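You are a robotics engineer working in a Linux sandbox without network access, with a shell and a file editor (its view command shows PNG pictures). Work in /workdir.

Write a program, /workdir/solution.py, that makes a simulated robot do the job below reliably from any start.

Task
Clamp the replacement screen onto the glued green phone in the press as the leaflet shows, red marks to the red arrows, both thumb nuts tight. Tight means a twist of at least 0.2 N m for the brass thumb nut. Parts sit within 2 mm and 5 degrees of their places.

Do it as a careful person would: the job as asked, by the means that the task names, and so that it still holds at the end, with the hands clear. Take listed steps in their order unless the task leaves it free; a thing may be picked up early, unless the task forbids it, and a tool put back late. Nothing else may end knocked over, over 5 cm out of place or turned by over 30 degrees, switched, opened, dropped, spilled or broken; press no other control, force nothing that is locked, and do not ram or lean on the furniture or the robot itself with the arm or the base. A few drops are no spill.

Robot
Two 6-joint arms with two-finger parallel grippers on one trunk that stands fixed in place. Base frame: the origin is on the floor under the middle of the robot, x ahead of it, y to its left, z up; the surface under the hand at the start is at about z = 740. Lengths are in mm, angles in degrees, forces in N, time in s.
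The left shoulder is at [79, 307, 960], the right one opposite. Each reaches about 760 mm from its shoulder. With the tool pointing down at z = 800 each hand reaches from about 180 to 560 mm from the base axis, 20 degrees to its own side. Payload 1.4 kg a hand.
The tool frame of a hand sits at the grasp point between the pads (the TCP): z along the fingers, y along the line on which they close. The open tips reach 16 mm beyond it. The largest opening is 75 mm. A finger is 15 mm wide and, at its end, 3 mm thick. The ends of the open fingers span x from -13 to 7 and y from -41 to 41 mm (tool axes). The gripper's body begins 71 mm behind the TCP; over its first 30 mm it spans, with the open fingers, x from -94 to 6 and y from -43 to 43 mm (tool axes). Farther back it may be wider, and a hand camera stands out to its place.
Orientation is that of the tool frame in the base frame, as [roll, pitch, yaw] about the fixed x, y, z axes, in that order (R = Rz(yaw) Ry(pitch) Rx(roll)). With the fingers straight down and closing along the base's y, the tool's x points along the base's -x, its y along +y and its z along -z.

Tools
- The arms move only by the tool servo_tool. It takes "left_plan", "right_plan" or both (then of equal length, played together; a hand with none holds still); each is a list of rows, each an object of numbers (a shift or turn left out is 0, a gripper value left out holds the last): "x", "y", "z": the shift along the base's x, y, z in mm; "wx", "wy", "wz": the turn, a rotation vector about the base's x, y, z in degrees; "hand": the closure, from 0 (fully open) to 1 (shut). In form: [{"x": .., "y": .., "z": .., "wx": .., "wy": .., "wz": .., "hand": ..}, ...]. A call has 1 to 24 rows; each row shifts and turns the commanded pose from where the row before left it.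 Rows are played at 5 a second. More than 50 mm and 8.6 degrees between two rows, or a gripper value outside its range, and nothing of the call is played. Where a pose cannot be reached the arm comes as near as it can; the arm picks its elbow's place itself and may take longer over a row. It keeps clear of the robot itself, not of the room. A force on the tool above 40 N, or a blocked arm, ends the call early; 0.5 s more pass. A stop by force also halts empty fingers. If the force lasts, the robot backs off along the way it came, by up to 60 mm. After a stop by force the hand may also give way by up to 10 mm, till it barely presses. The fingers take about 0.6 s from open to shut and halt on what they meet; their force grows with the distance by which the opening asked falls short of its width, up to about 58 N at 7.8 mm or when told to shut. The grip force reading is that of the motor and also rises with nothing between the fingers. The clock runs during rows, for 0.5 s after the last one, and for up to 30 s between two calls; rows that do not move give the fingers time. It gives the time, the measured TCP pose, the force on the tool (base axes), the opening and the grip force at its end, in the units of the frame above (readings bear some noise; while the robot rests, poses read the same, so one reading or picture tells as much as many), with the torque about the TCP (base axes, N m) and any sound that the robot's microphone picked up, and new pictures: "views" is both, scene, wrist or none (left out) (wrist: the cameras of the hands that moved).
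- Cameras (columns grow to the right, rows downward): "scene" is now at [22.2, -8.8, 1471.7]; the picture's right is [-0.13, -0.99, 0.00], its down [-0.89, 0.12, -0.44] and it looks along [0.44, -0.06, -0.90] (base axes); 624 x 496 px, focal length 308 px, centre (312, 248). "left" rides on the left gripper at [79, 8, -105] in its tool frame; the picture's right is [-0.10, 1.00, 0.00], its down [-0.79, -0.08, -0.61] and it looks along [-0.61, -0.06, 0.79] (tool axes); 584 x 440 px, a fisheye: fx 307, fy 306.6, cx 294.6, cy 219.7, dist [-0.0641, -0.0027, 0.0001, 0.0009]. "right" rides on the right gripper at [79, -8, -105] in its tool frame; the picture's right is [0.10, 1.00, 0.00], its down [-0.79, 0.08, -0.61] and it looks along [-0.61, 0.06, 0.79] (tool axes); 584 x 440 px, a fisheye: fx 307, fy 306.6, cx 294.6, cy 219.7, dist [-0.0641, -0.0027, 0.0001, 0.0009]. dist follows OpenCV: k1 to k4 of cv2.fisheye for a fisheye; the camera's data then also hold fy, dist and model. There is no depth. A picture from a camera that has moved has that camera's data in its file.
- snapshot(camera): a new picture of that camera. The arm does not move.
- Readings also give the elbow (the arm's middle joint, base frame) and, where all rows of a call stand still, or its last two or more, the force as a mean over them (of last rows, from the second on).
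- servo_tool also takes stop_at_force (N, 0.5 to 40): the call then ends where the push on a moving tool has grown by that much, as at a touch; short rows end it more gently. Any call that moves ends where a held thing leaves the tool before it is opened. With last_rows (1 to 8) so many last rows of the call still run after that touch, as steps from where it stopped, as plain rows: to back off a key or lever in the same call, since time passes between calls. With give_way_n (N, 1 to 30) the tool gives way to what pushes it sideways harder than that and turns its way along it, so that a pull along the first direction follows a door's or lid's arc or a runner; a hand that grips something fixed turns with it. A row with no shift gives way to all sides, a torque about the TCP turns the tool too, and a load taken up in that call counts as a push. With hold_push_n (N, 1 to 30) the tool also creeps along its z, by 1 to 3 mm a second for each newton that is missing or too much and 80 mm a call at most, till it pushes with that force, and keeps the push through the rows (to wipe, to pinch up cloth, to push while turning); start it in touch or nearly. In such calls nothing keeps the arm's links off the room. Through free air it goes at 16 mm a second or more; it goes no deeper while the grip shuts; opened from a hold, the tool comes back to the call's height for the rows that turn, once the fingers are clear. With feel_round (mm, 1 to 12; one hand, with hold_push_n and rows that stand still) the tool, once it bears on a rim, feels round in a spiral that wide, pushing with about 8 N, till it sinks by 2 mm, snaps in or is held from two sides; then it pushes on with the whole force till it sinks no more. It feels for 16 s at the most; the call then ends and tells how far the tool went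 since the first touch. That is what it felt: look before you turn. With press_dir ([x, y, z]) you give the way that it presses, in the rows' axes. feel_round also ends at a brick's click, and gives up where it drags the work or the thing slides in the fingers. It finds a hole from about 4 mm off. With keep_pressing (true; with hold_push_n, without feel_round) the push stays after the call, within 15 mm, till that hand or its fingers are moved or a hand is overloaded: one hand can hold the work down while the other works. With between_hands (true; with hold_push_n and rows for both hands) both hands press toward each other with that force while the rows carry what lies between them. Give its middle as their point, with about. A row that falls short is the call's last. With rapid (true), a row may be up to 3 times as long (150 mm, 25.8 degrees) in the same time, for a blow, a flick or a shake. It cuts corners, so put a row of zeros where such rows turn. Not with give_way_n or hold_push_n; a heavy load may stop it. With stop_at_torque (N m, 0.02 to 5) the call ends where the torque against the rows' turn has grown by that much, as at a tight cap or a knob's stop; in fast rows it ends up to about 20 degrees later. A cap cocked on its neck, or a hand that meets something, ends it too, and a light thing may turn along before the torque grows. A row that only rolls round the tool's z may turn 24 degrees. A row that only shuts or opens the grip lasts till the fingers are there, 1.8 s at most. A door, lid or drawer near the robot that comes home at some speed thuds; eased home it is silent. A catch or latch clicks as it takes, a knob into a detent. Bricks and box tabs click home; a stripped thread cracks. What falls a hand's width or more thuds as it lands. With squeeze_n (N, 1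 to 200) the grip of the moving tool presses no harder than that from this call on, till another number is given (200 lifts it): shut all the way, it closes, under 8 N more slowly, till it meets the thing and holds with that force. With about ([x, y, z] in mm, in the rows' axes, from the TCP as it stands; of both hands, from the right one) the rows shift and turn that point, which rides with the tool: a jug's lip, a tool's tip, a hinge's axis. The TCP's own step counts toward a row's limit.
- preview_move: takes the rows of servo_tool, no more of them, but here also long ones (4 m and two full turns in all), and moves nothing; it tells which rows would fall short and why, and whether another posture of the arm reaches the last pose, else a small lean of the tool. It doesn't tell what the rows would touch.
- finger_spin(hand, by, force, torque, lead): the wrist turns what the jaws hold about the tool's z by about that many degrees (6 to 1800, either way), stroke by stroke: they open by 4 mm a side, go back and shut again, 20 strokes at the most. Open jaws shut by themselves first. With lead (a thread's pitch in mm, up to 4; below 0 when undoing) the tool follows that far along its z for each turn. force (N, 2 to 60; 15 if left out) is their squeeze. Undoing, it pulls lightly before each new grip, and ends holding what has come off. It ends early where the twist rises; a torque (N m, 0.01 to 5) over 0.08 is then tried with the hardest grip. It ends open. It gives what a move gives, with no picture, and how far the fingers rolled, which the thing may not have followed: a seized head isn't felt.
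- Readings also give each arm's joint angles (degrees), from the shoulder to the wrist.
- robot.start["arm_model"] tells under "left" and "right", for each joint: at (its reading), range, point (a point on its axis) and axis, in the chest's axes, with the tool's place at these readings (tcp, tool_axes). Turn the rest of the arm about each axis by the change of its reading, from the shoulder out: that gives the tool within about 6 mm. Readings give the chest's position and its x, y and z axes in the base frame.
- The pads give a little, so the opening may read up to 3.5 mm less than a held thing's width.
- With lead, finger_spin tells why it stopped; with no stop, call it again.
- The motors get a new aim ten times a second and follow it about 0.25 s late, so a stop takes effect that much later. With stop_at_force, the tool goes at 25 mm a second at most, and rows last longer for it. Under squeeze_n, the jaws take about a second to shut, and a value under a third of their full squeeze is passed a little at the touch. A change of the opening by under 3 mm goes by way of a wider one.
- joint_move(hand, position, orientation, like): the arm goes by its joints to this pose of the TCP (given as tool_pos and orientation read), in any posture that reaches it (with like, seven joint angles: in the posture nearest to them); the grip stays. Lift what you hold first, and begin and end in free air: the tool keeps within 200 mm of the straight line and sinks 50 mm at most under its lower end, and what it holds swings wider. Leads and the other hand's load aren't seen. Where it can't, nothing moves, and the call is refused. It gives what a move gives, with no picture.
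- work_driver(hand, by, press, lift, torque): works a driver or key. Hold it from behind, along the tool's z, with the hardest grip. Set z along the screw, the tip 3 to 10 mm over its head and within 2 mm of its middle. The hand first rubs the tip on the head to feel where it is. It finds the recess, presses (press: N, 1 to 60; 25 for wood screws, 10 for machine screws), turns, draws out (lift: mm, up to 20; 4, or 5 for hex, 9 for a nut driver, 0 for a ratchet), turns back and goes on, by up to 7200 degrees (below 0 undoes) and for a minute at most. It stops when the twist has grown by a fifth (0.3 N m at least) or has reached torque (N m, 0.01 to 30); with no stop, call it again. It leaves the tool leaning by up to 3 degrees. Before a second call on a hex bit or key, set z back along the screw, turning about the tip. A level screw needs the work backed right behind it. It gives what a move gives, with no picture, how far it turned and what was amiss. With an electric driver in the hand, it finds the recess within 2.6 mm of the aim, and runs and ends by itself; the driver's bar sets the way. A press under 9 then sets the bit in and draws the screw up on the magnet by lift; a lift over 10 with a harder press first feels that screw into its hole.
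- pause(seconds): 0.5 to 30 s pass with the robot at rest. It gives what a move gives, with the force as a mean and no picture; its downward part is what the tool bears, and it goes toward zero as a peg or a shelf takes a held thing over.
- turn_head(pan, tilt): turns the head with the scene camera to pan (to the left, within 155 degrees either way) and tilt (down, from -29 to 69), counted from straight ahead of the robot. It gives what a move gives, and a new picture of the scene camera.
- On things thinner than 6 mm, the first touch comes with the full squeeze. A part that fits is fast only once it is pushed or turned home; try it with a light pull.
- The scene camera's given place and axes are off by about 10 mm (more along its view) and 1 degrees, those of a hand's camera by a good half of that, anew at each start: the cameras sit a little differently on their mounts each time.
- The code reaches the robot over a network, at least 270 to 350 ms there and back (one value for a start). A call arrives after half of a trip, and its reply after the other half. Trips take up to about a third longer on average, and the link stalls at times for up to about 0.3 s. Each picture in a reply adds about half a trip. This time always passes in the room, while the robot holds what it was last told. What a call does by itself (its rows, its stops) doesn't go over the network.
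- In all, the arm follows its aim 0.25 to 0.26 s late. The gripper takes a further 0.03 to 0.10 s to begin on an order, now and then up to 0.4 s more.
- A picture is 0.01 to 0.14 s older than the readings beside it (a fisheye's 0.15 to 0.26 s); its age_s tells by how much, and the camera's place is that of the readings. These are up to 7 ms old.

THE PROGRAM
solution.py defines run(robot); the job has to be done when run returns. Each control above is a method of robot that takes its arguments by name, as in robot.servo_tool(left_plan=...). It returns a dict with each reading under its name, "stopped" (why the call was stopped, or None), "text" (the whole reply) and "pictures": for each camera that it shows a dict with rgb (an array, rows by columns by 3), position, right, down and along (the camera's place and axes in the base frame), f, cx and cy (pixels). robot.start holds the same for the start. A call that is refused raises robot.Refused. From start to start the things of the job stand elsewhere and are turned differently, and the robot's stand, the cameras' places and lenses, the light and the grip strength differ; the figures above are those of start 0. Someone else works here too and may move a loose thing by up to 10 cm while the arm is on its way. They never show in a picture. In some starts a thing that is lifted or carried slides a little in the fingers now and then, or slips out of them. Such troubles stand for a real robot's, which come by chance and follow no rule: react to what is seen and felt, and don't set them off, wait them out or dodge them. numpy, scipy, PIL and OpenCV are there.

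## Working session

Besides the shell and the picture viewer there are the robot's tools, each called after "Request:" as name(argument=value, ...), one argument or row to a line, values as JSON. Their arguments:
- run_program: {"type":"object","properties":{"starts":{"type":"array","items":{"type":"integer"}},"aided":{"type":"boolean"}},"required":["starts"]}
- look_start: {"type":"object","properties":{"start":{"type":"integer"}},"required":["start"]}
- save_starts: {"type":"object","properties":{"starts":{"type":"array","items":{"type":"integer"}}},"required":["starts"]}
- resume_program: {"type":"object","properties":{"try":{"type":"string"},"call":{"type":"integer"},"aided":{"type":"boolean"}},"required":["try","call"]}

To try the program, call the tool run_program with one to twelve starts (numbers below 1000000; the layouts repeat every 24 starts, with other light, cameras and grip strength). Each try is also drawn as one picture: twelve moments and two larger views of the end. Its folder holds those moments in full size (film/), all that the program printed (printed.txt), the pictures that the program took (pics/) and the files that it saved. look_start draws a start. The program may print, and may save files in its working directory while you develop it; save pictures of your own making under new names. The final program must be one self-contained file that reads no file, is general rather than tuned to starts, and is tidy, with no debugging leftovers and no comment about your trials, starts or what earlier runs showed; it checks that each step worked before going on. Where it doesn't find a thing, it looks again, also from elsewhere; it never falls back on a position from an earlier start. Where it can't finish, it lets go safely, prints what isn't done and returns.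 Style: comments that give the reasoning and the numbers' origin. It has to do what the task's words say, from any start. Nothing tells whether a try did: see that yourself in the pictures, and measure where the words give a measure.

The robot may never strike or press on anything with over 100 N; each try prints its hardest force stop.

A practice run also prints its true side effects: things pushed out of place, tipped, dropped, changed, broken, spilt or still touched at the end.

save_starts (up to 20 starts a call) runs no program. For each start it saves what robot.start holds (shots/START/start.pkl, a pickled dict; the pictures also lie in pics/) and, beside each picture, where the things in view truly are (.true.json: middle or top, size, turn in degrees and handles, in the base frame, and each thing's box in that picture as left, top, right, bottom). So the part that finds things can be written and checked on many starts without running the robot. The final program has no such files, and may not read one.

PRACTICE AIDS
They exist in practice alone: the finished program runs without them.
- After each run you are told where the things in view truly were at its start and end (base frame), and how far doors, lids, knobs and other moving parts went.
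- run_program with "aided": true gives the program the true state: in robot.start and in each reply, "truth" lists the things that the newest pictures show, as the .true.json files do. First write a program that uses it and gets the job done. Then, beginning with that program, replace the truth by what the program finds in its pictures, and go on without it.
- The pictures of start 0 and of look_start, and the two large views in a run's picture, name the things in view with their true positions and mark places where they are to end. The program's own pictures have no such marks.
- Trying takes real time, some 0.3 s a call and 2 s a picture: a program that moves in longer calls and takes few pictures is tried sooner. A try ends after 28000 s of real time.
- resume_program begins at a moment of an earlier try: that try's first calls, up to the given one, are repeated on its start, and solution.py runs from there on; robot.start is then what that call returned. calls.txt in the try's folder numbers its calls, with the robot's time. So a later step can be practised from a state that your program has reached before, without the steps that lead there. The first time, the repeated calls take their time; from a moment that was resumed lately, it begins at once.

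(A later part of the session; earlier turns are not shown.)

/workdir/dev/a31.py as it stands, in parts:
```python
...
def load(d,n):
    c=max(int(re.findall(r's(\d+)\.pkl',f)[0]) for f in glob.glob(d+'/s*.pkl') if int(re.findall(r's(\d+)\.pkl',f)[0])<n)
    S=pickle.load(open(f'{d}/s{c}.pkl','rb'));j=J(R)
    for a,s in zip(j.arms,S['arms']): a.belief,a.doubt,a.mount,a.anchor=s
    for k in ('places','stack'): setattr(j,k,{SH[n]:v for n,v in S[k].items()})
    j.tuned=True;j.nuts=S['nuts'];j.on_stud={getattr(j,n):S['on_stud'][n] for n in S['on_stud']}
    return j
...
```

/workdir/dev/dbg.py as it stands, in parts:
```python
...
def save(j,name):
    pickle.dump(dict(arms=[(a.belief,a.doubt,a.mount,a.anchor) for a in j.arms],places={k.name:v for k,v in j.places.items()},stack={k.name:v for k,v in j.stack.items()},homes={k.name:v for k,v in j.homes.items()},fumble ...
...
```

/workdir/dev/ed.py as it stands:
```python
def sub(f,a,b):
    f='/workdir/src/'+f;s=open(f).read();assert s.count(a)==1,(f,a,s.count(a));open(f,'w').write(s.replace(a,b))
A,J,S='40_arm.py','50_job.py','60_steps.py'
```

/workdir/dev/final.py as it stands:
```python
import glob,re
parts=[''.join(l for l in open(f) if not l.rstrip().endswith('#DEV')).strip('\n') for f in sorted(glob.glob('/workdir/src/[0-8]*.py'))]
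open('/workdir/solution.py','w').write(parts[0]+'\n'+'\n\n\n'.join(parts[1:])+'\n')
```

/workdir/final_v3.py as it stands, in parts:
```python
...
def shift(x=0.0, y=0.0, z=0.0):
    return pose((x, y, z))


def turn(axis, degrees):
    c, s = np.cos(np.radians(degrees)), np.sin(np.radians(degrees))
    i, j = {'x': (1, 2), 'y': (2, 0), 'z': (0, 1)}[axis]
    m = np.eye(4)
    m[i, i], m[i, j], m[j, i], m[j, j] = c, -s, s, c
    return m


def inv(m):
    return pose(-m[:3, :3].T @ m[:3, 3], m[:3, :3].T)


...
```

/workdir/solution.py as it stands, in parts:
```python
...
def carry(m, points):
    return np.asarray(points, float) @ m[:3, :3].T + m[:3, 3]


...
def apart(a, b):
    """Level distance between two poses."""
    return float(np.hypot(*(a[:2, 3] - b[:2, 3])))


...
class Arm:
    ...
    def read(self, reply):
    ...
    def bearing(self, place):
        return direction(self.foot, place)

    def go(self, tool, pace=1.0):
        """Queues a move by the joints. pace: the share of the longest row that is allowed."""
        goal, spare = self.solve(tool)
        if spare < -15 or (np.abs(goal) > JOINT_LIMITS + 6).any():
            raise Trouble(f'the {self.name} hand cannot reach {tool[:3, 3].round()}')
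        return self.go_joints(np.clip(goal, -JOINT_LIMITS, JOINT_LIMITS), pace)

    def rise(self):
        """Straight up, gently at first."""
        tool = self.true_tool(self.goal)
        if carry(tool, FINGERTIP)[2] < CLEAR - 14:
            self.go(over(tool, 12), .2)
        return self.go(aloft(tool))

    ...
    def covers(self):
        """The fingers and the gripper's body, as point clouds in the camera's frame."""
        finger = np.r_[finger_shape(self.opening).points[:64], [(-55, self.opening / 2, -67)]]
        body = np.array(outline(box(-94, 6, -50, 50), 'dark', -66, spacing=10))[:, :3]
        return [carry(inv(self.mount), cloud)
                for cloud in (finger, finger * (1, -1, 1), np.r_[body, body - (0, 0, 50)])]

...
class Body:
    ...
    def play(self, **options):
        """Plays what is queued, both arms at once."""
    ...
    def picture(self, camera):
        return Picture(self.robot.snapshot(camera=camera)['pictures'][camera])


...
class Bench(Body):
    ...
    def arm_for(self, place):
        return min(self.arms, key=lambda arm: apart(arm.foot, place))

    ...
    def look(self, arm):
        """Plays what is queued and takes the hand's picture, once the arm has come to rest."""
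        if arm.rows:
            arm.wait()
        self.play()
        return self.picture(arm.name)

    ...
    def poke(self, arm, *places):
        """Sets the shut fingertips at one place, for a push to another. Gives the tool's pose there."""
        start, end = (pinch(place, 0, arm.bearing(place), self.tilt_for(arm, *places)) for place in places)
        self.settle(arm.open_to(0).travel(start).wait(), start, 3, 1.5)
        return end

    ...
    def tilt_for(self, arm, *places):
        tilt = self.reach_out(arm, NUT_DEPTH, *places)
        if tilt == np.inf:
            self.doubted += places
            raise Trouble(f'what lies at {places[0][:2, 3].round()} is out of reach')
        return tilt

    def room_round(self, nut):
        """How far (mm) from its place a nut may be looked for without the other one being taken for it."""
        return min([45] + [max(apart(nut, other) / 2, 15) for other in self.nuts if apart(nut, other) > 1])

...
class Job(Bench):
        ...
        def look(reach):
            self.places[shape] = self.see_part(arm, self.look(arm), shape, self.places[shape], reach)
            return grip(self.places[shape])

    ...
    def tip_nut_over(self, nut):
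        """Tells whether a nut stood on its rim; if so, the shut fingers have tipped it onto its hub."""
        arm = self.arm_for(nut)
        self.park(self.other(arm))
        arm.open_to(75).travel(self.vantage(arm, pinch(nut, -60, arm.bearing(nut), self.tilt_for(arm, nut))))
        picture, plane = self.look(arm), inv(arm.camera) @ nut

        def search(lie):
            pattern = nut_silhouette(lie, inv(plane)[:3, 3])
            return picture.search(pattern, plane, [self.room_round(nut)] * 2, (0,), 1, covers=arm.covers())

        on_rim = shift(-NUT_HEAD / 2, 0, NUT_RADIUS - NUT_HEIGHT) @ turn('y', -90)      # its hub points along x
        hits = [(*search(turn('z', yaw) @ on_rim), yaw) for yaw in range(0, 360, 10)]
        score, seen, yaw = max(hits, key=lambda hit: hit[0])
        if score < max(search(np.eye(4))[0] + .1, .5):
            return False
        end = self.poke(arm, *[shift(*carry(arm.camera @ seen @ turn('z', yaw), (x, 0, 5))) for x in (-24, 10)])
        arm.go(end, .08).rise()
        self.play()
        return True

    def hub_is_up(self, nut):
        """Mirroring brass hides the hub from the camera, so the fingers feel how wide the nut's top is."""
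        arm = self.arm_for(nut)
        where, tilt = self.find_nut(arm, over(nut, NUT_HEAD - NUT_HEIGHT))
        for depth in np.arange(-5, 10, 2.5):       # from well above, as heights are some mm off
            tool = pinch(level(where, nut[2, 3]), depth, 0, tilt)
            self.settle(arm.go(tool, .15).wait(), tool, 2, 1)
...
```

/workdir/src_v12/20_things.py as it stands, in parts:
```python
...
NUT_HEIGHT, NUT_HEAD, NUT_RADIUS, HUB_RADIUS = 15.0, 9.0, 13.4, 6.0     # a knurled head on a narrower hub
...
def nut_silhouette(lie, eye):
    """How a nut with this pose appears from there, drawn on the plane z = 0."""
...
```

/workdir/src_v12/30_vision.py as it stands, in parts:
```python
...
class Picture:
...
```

View /workdir/runs/077_start170/film.png

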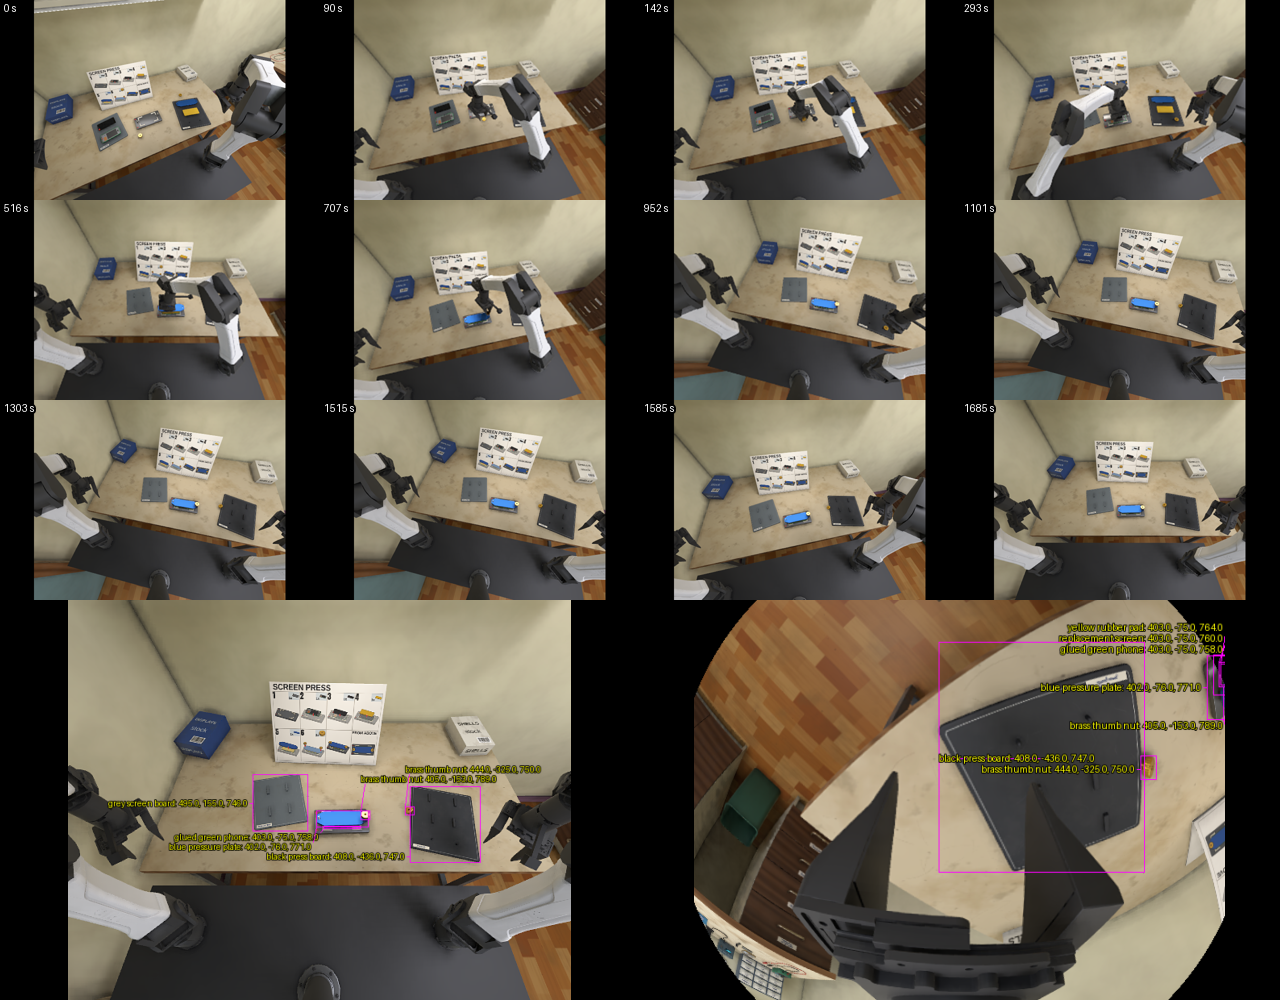

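```bash
cd /workdir && python - <<'E'
from PIL import Image
r='runs/077_start170/pics/'
ns=['620_right','622_right','641_right','643_right','645_right','667_right','676_right','687_right','711_right']
W=Image.new('RGB',(1500,1140))
for i,n in enumerate(ns):
    W.paste(Image.open(r+n+'.png').crop((170,70,420,260)).resize((500,380),Image.LANCZOS),(i%3*500,i//3*380))
W.save('view/t.png')
r='runs/077_start167/pics/'
ns=['129_left','131_left','134_left','170_right','172_right','178_right']
W=Image.new('RGB',(1752,880))
for i,n in enumerate(ns):
    W.paste(Image.open(r+n+'.png'),(i%3*584,i//3*440))
W.save('view/t2.png')
E
grep -n "def nut_silhouette" -A24 src/20_things.py; grep -n "^NUT\b\|^NUT_TOP\|^NUT " -A3 src/20_things.py; grep -n "turn_head" runs/077_start167/calls.txt; sed -n 270,404p src/60_steps.py
```

```text
115:def nut_silhouette(lie, eye):
116-    """How a nut with this pose appears from there, drawn on the plane z = 0."""
117-    def cylinder(radius, height):
118-        return hull_of(shadow(carry(lie, [(x, y, z) for x, y in circle(0, 0, radius, 36) for z in (0, -height)]), eye))
119-
120-    head, hub = cylinder(NUT_RADIUS, NUT_HEAD), cylinder(HUB_RADIUS, NUT_HEIGHT)
121-    samples = [sample for one, other in ((head, hub), (hub, head))
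122-               for sample in outline(one[:, 0], 'brass', spacing=1.5) if outside(other, shift(*sample[:2])) > 0]
123-    return Shape('nut', head[:, 0], NUT_HEIGHT, samples)
124-
125-
126-def nut_top_shape():
127-    """Only the hole and the far rim, seen from -x: over the press the near wall mirrors the plate."""
128-    rim = circle(0, 0, NUT_RADIUS, 36)
129-    hole = np.array(outline(circle(0, 0, 2.8, 10), 'brass')) * (1, 1, 1, -1, -1, 1, 1, 1)
130-    return Shape("nut's top", rim, NUT_HEIGHT, [*hole, *(s for s in outline(rim, 'brass', -.4) if s[0] > -3)])
131-
132-
133-def stud_shape():
134-    """A stud as it shows against the plate, on an upright plane (y up) through its hole's near edge."""
135-    rim = np.r_[[(-3, 9)], circle(0, 3, 2.9)[6:], [(3, 3), (3, 9)]]
136-    return Shape('stud', rim, 0, [sample for sample in outline(rim, 'steel', spacing=1) if sample[1] < 9])
137-
138-
139-def board_shape(name, length, width):
2:2 4.4 s turn_head
444:444 992.2 s turn_head
457:457 1035.1 s turn_head
471:471 1079.9 s turn_head
485:485 1125.4 s turn_head
            if tilt_of(self.places[shape]) > 20:
                self.shove_part(arm, shape)
            raise Trouble(f'there was no grip on the {shape.name}')
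        self.set_down(arm, ends[0])
        self.places[shape] = level(ends[0] @ arm.held)
        if self.by_press(arm.taken_at):
            self.draw_press_near()
            self.check_stack()

    def check_load(self, arm, picture):
        """Close over the phone the screen's dark rim is lost, so it is fitted only if its marks have moved."""
        if arm.load is SCREEN:
            marks = arm.mount @ self.see(arm, picture, SCREEN_MARKS, arm.tool @ arm.held, 6, LYING).seen
            if np.linalg.norm(carry(marks, (-54, 0, 0)) - carry(arm.held, (-54, 0, 0))) < .5:
                return
        self.see_load(arm, picture)

    def seat(self, shape):
        """A part's place in the press's frame. The screen goes where the phone has come to lie."""
        return level(self.stack[PHONE] if shape is SCREEN else np.eye(4), PARTS[shape].top)

    def place_part(self, arm, shape):
        """Lines the held part up by pictures of it and the press, lowers it and lets it go."""
        part, seat = PARTS[shape], self.seat(shape)

        def tool(above):
            return over(self.places[PRESS] @ seat @ inv(arm.held), above)

        def misfit(reach=6):
            picture = self.look(arm)
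            self.see_load(arm, picture, 12) if reach > 6 else self.check_load(arm, picture)
            return inv(self.see_press(arm, picture, reach) @ seat) @ arm.tool @ arm.held

        def on_arc(above):      # from here the shoulder alone lowers the part to where it is to enter
            return arm.true_tool(arm.lowered(arm.solve(tool(entry))[0], entry - above))

        def off(q):
            return to_step(inv(tool(0) @ arm.held) @ arm.true_tool(q) @ arm.held)

        def error(q):
            height = off(q)[2]
            x, y, _, *turns = off(q if shape is SCREEN else arm.lowered(q, height - entry))
            return np.array([x, y, height - hover, *turns]) / (play, play, 1.5, 1.3, 1, play)

        arm.travel(self.vantage(arm, shift(-40) @ tool(part.guide + 20)))       # aside, or the part hides the press
        misfit(30)
        tips = [FINGERTIP + (x, y, 0) for x in (-5.5, 5.5) for y in (-shape.width / 2, shape.width / 2)]
        gap = part.gap + max(0, -carry(inv(arm.held), tips)[:, 2].min() - part.depth)
        entry = part.guide or gap
        hover = entry if shape is SCREEN else entry + 4
        arm.travel(on_arc(hover + 8))
        misfit()
        arm.note_droop()
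        arm.go(on_arc(hover), .1)
        for attempt in range(45):
            play = .5 + .01 * attempt       # the brackets leave 0.5 mm, and their edges guide a little
            misfit()
            print('misfit', off(arm.joints), error(arm.joints), arm.force, arm.aim - arm.joints)  #DEV
            if self.nudge(arm, error):
                continue
            if shape is SCREEN:
                break
            # An aim 13 mm beyond a touch presses with about 4 N, enough to slip past an edge.
            arm.sink(off(arm.joints)[2] - entry + (13 if part.guide else 1))
            seen = misfit()
            print('lowered', to_step(seen), shape.at(seen)[:, 2].max(), arm.force)  #DEV
            if shape.at(seen)[:, 2].max() < entry - 1.5 if part.guide else apart(seen, np.eye(4)) < play + .4:
                if part.guide and seen[2, 3] > gap + 2:
                    self.settle(arm.go(tool(gap), .1).wait(), tool(gap), 3, 1.5)
                break
            arm.go(on_arc(hover + 3)).go(on_arc(hover), .05)
        else:
            raise Trouble(f'the {shape.name} could not be lined up')
        self.let_go(arm)

    def inspect(self, arm, shape):
        """Whether a part sits within 2 mm and 5 degrees of its place; only then it counts as in the press."""
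        picture, seat = self.look(arm), self.seat(shape)
        pattern, stray = (SCREEN_MARKS, LYING) if shape is SCREEN else (shape, FREE)
        self.stack[shape] = seat        # for this look only: it hides some of the press's edges
        try:
            press = self.see_press(arm, picture, 10, with_plate=False)
            fit = self.see(arm, picture, pattern, press @ seat, 8, stray)
        except Trouble:
            return False
        finally:
            del self.stack[shape]
        off = inv(press @ seat) @ arm.camera @ fit.seen
        print('RESULT', shape.name, to_step(off))  #DEV
        limit = 2 if PARTS[shape].guide else 1.7        # this look errs by 0.3 mm, which matters where nothing guides
        seated = apart(off, np.eye(4)) < limit and off[2, 3] < 2.5 and max(tilt_of(off), abs(yaw_of(off))) < 5
        if seated and fit.share > .7:       # the parts are equally wide, so the long edges alone prove nothing
            self.stack[shape] = seat @ level(off, 0)
        return shape in self.stack

    def laying(self, shape):
        """The arm that lays a part, and its tilt. The other arm gets out of the way."""
        arm = self.arm_for(self.places[PARTS[shape].board])
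        self.make_room(arm)
        tools = {tilt: pinch(self.places[PRESS], 0, 90 - 90 * arm.side, tilt) for tilt in (8, 12, 16)}
        return arm, min([tilt for tilt, tool in tools.items() if arm.reaches(tool, margin=8)], default=20)

    def is_seated(self, shape):
        arm, tilt = self.laying(shape)
        arm.open_to(75).travel(aloft(pinch(self.places[PRESS], 0, 90 - 90 * arm.side, tilt)))
        return self.inspect(arm, shape)

    def check_stack(self):
        """A part that has fallen, or the hand that went after it, may have knocked the topmost one aside."""
        for top in list(self.stack)[-1:]:
            if not self.is_seated(top):
                self.misses = 0
                raise Trouble(f'the {top.name} has been shifted')

    def lay(self, shape):
        """Brings a part from wherever it lies to its place in the press."""
        self.draw_press_near()
        board, press = PARTS[shape].board, self.places[PRESS]
        if apart(self.places[shape], press) < 45 and self.is_seated(shape):      # it may have slipped into place
            return
        area = hull_of(shape.at(self.places[shape]))
        on_press, on_stack = (cv2.intersectConvexConvex(area, hull_of(under.at(press)))[0] for under in (PRESS, PHONE))
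        if not on_stack and (self.misses and on_press or self.setbacks and shape is PLATE):
            self.check_stack()
        if on_press and self.stack:
            self.put_back(self.laying(shape)[0], shape)

        def grip(where):
            free = self.crowding(shape, where) < 1 and self.work_tilt(self.places[PRESS], -4)
            if (free or apart(where, self.ribs_of(shape)) < 25) and tilt_of(where) < 20 and not self.misses:
                tool = self.grip_on(arm, shape, where, tilt)
                return self.grip_on(arm, shape, where, max(tilt, 12)) if tool is None else tool

        for _ in range(4):
            arm, tilt = self.laying(shape)
```

View /workdir/view/t.png

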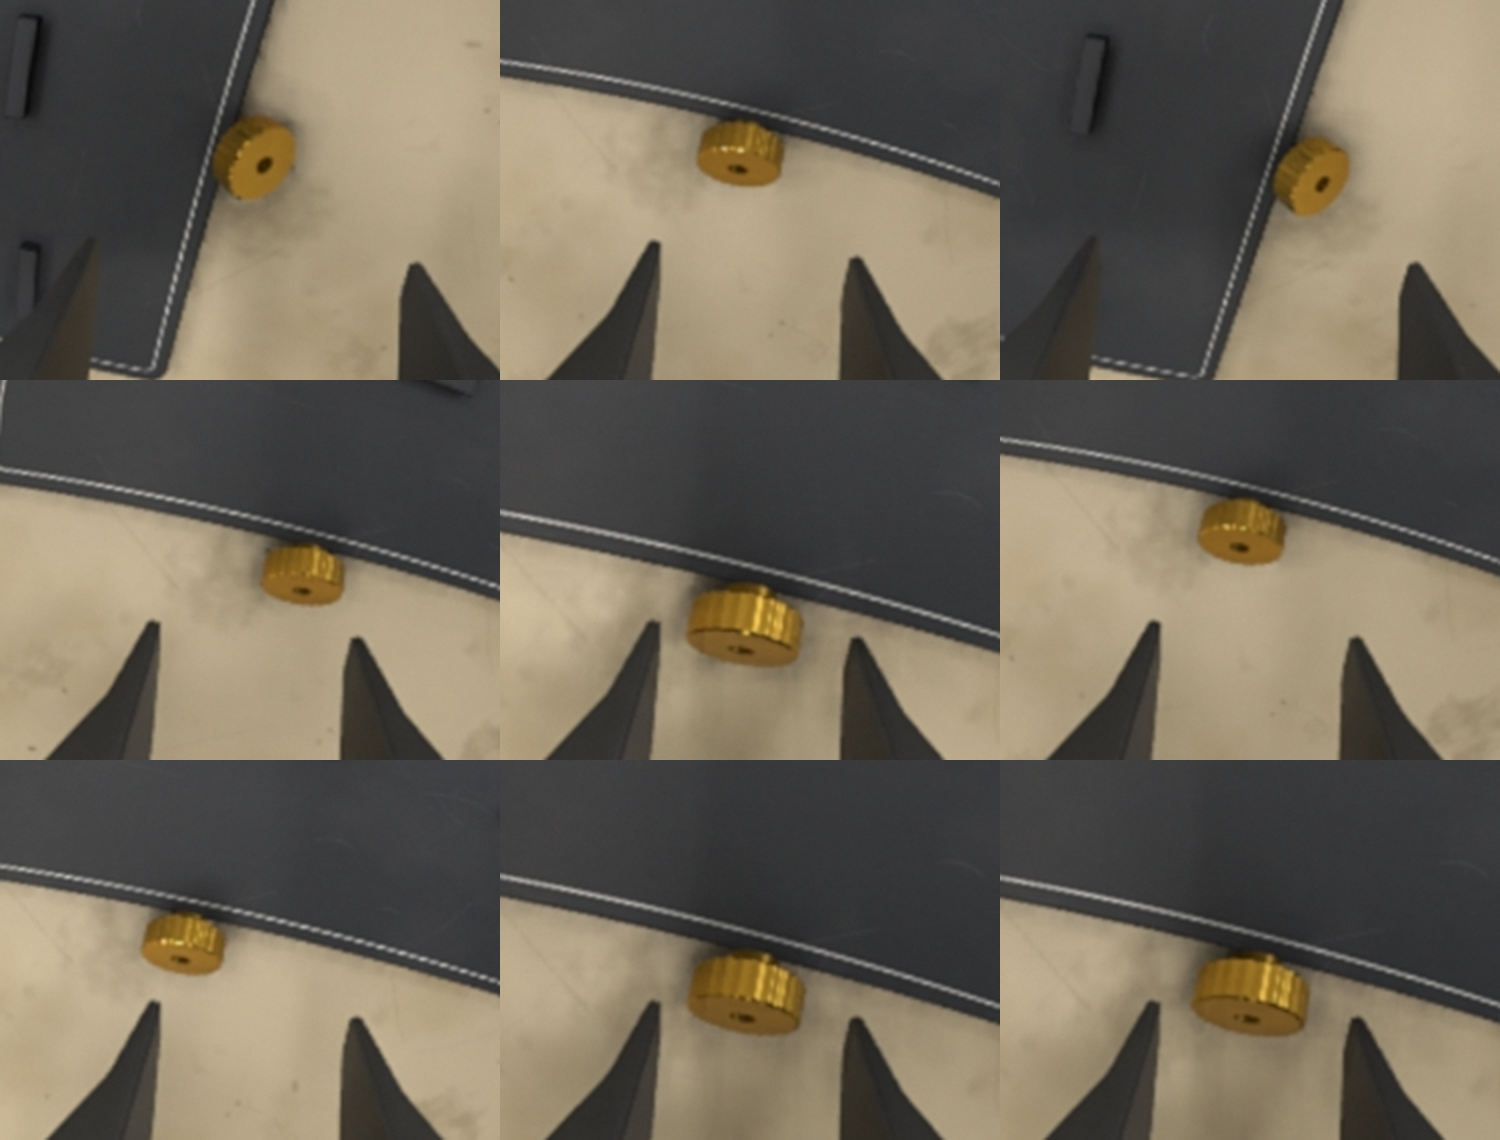

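```bash
cd /workdir && grep -n "HUB_RADIUS *[,=]" src/20_things.py | head -2; sed -n 1,22p src/30_vision.py; grep -n "def pic" -A8 dev/a73.py dev/*.py | head -24; cat > /tmp/t.py <<'E'
import sys,json,glob,re;sys.path.insert(0,'/workdir')
from final_v3 import *
from PIL import Image
def P(f):
    d=json.load(open(f[:-4]+'.json')); d['rgb']=np.array(Image.open(f).convert('RGB')); return Picture(d)
def test(f,nut):
    p=P(f); plane=inv(p.camera)@shift(*nut)
    def search(lie): return p.search(nut_silhouette(lie,inv(plane)[:3,3]),plane,[45,45],(0,),1)[0]
    on_rim=shift(-NUT_HEAD/2,0,NUT_RADIUS-NUT_HEIGHT)@turn('y',-90)
    edge=shift(-HUB_RADIUS,0,-NUT_HEIGHT)
    out=[search(np.eye(4))]
    for lie in [on_rim]+[shift(8)@edge@turn('y',-a)@inv(edge) for a in (35,45,55)]:
        h=max((search(turn('z',y)@lie),y) for y in range(0,360,10)); out+=h
    print(f[-28:],np.round(out,2))
if __name__=='__main__':
    for n in (620,641,665,674,683,707,731,755): test(f'/workdir/runs/077_start170/pics/{n}_right.png',(444,-325,755))
E
time python /tmp/t.py; grep -l "^rim" runs/0[67]*/log.txt | head -30; grep -h "^rim" runs/0[67]*/log.txt | cut -c1-70 | head -40
```

```text
11:NUT_HEIGHT, NUT_HEAD, NUT_RADIUS, HUB_RADIUS = 15.0, 9.0, 13.4, 6.0     # a knurled head on a narrower hub
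120:    head, hub = cylinder(NUT_RADIUS, NUT_HEAD), cylinder(HUB_RADIUS, NUT_HEIGHT)
# ---------------------------------------------------------------- pictures

class Fit:
    """A thing's pose in a camera's frame, how sure it is, and how well the edges agree."""

    def __init__(self, seen, information, hits, visible):
        self.seen, self.information, self.hits = seen, information, hits
        self.share = hits / max(visible, 1)


class Picture:
    def __init__(self, shot):
        self.rgb = shot['rgb'].astype('f4')
        axes = np.array([shot['right'], shot['down'], shot['along']]).T
        self.camera = pose(shot['position'], Rotation.from_matrix(axes).as_matrix())
        self.focal = np.array([shot['f'], shot.get('fy', shot['f'])])
        self.centre = np.array([shot['cx'], shot['cy']])
        self.dist = shot.get('dist')
        # The lens blurs light, not grey values: only with the gamma undone does an edge stay put.
        self.light = 255 * (self.rgb / 255) ** 2.2
        self.hidden = np.ones(self.rgb.shape[:2], 'u1')
        self.hidden[3:-3, 3:-3] = 0
dev/a73.py:8:def pic(f):
dev/a73.py-9-    j=json.load(open(f[:-4]+'.json'));j['rgb']=cv2.imread(f)[:,:,::-1];return Picture(j)
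dev/a73.py-10-class FA:
dev/a73.py-11-    covers=Arm.covers
dev/a73.py-12-    def __init__(s,e): s.camera,s.mount,s.opening=e['camera'],e['mount'],e['opening']
dev/a73.py-13-SH={s.name:s for s in PARTS}
dev/a73.py-14-J=Job.__new__(Job);J.stack={};J.by_press=lambda p:abs(p[1,3])<150;last=[None]
dev/a73.py-15-J.note=lambda arm,p,shape,guess,fit,sc:last.__setitem__(0,fit)
dev/a73.py-16-def refit(e,f,reach=45):
--
dev/a71.py:13:def pic(f):
dev/a71.py-14-    j=json.load(open(f+'.json'));j['rgb']=cv2.imread(f+'.png')[:,:,::-1];return j
dev/a71.py-15-j=pic('/workdir/runs/060_start142/pics/709_right');print({k:v for k,v in j.items() if k!='rgb'})
--
dev/a73.py:8:def pic(f):
dev/a73.py-9-    j=json.load(open(f[:-4]+'.json'));j['rgb']=cv2.imread(f)[:,:,::-1];return Picture(j)
dev/a73.py-10-class FA:
dev/a73.py-11-    covers=Arm.covers
dev/a73.py-12-    def __init__(s,e): s.camera,s.mount,s.opening=e['camera'],e['mount'],e['opening']
dev/a73.py-13-SH={s.name:s for s in PARTS}
dev/a73.py-14-J=Job.__new__(Job);J.stack={};J.by_press=lambda p:abs(p[1,3])<150;last=[None]
dev/a73.py-15-J.note=lambda arm,p,shape,guess,fit,sc:last.__setitem__(0,fit)
dev/a73.py-16-def refit(e,f,reach=45):
--
_start170/pics/620_right.png [  0.96   0.85 210.     0.98 260.     0.97 260.     0.97  40.  ]
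_start170/pics/641_right.png [  0.9    0.9  240.     0.98 260.     0.97 260.     0.94  50.  ]
_start170/pics/665_right.png [  0.95   0.84 190.     0.98 260.     0.97 260.     0.97  40.  ]
_start170/pics/674_right.png [  0.96   0.85 200.     0.98 260.     0.98 260.     0.97  40.  ]
_start170/pics/683_right.png [  0.89   0.9  230.     0.98 260.     0.97 260.     0.94  60.  ]
_start170/pics/707_right.png [  0.95   0.85 220.     0.98 260.     0.98 260.     0.97  50.  ]
_start170/pics/731_right.png [  0.9    0.9   50.     0.98 260.     0.97 260.     0.94  60.  ]
_start170/pics/755_right.png [  0.95   0.85 200.     0.98 260.     0.98 260.     0.97  50.  ]
real	0m7.712s
user	0m7.611s
sys	0m0.165s
```

View /workdir/view/t2.png

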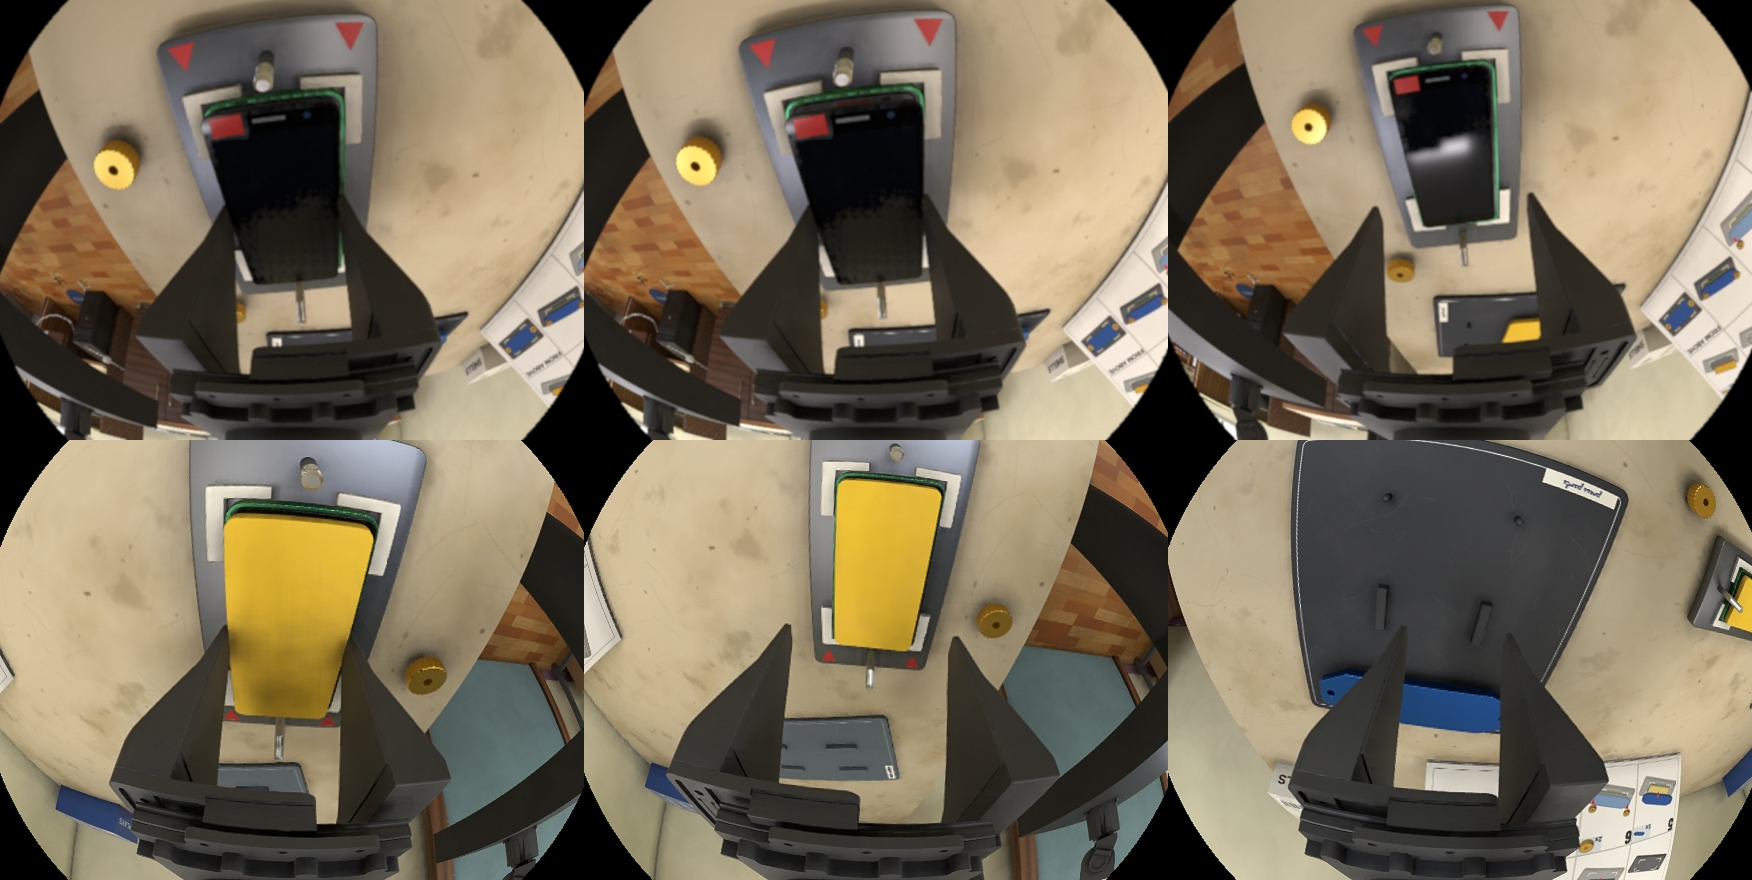

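```bash
cd /workdir && python - <<'E'
exec(open('dev/ed.py').read())
sub(S,"""        on_rim = shift(-NUT_HEAD / 2, 0, NUT_RADIUS - NUT_HEIGHT) @ turn('y', -90)      # its hub points along x
        hits = [(*search(turn('z', yaw) @ on_rim), yaw) for yaw in range(0, 360, 10)]
        score, seen, yaw = max(hits, key=lambda hit: hit[0])
        print('rim', picture.n, score, search(np.eye(4))[0], yaw)  #DEV
        if score < max(search(np.eye(4))[0] + .1, .5):
            return False
        end = self.poke(arm, *[shift(*carry(arm.camera @ seen @ turn('z', yaw), (x, 0, 5))) for x in (-24, 10)])
        arm.go(end, .08).rise()
        self.play()
        return True
""","""        on_rim = shift(-NUT_HEAD / 2, 0, NUT_RADIUS - NUT_HEIGHT) @ turn('y', -90)      # its hub points along x
        # Resting on both rim and hub it slants by 39 degrees and stands 24 mm high. That looks so
        # much like an upright nut that it is only considered where none such could be made out.
        aslant = shift(2, 0, -NUT_HEIGHT) @ turn('y', -39) @ shift(HUB_RADIUS, 0, NUT_HEIGHT)
        elsewhere = [place for place in self.doubted if apart(nut, place) > 30]
        for lie, lead, height in [(on_rim, .1, 5)] + [(aslant, 0, 3)] * (len(elsewhere) < len(self.doubted)):
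            hits = [(*search(turn('z', yaw) @ lie), yaw) for yaw in range(0, 360, 10)]
            score, seen, yaw = max(hits, key=lambda hit: hit[0])
            if score >= max(search(np.eye(4))[0] + lead, .5):
                way = [shift(*carry(arm.camera @ seen @ turn('z', yaw), (x, 0, height))) for x in (-24, 10)]
                arm.go(self.poke(arm, *way), .08).rise()
                self.play()
                self.doubted = elsewhere
                return True
        return False
""")
E
python dev/final.py; python dev/lint.py; awk 'length>120' solution.py; python -m pyflakes solution.py 2>/dev/null; cat > /tmp/t2.py <<'E'
import sys,json;sys.path.insert(0,'/workdir')
from solution import *
from PIL import Image
from unittest.mock import MagicMock
def P(f):
    d=json.load(open(f[:-4]+'.json')); d['rgb']=np.array(Image.open(f).convert('RGB')); return Picture(d)
for n in (620,641,665,674,683,707):
  for doubted in ([],[shift(450,-320,755),shift(700,0,755)]):
    p=P(f'/workdir/runs/077_start170/pics/{n}_right.png')
    j=MagicMock(); arm=MagicMock(); arm.camera=p.camera; arm.bearing.return_value=0; arm.covers.return_value=[]
    j.arm_for.return_value=arm; j.look.return_value=p; j.tilt_for.return_value=0; j.room_round.return_value=45; j.doubted=doubted
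    r=Job.tip_nut_over(j,shift(444,-325,755))
    print(n,r,len(j.doubted),[a[:3,3].round() for a in j.poke.call_args[0][1:]] if r else '')
E
python /tmp/t2.py; cp solution.py final_v4.py
```

```text
unused arg nudge self
unused arg park self
unused arg propped_up self
unused arg let_go self
unused arg reach_out self
unused arg holding_nut_at self
unused globals ['run']
unknown attrs set()
620 False 0 
620 True 1 [array([ 452., -304.,  758.]), array([ 446., -338.,  758.])]
641 False 0 
641 True 1 [array([ 449., -304.,  758.]), array([ 443., -338.,  758.])]
665 False 0 
665 True 1 [array([ 452., -304.,  758.]), array([ 446., -338.,  758.])]
674 False 0 
674 True 1 [array([ 454., -304.,  758.]), array([ 448., -338.,  758.])]
683 False 0 
683 True 1 [array([ 449., -304.,  758.]), array([ 443., -338.,  758.])]
707 False 0 
707 True 1 [array([ 452., -305.,  758.]), array([ 446., -339.,  758.])]
```

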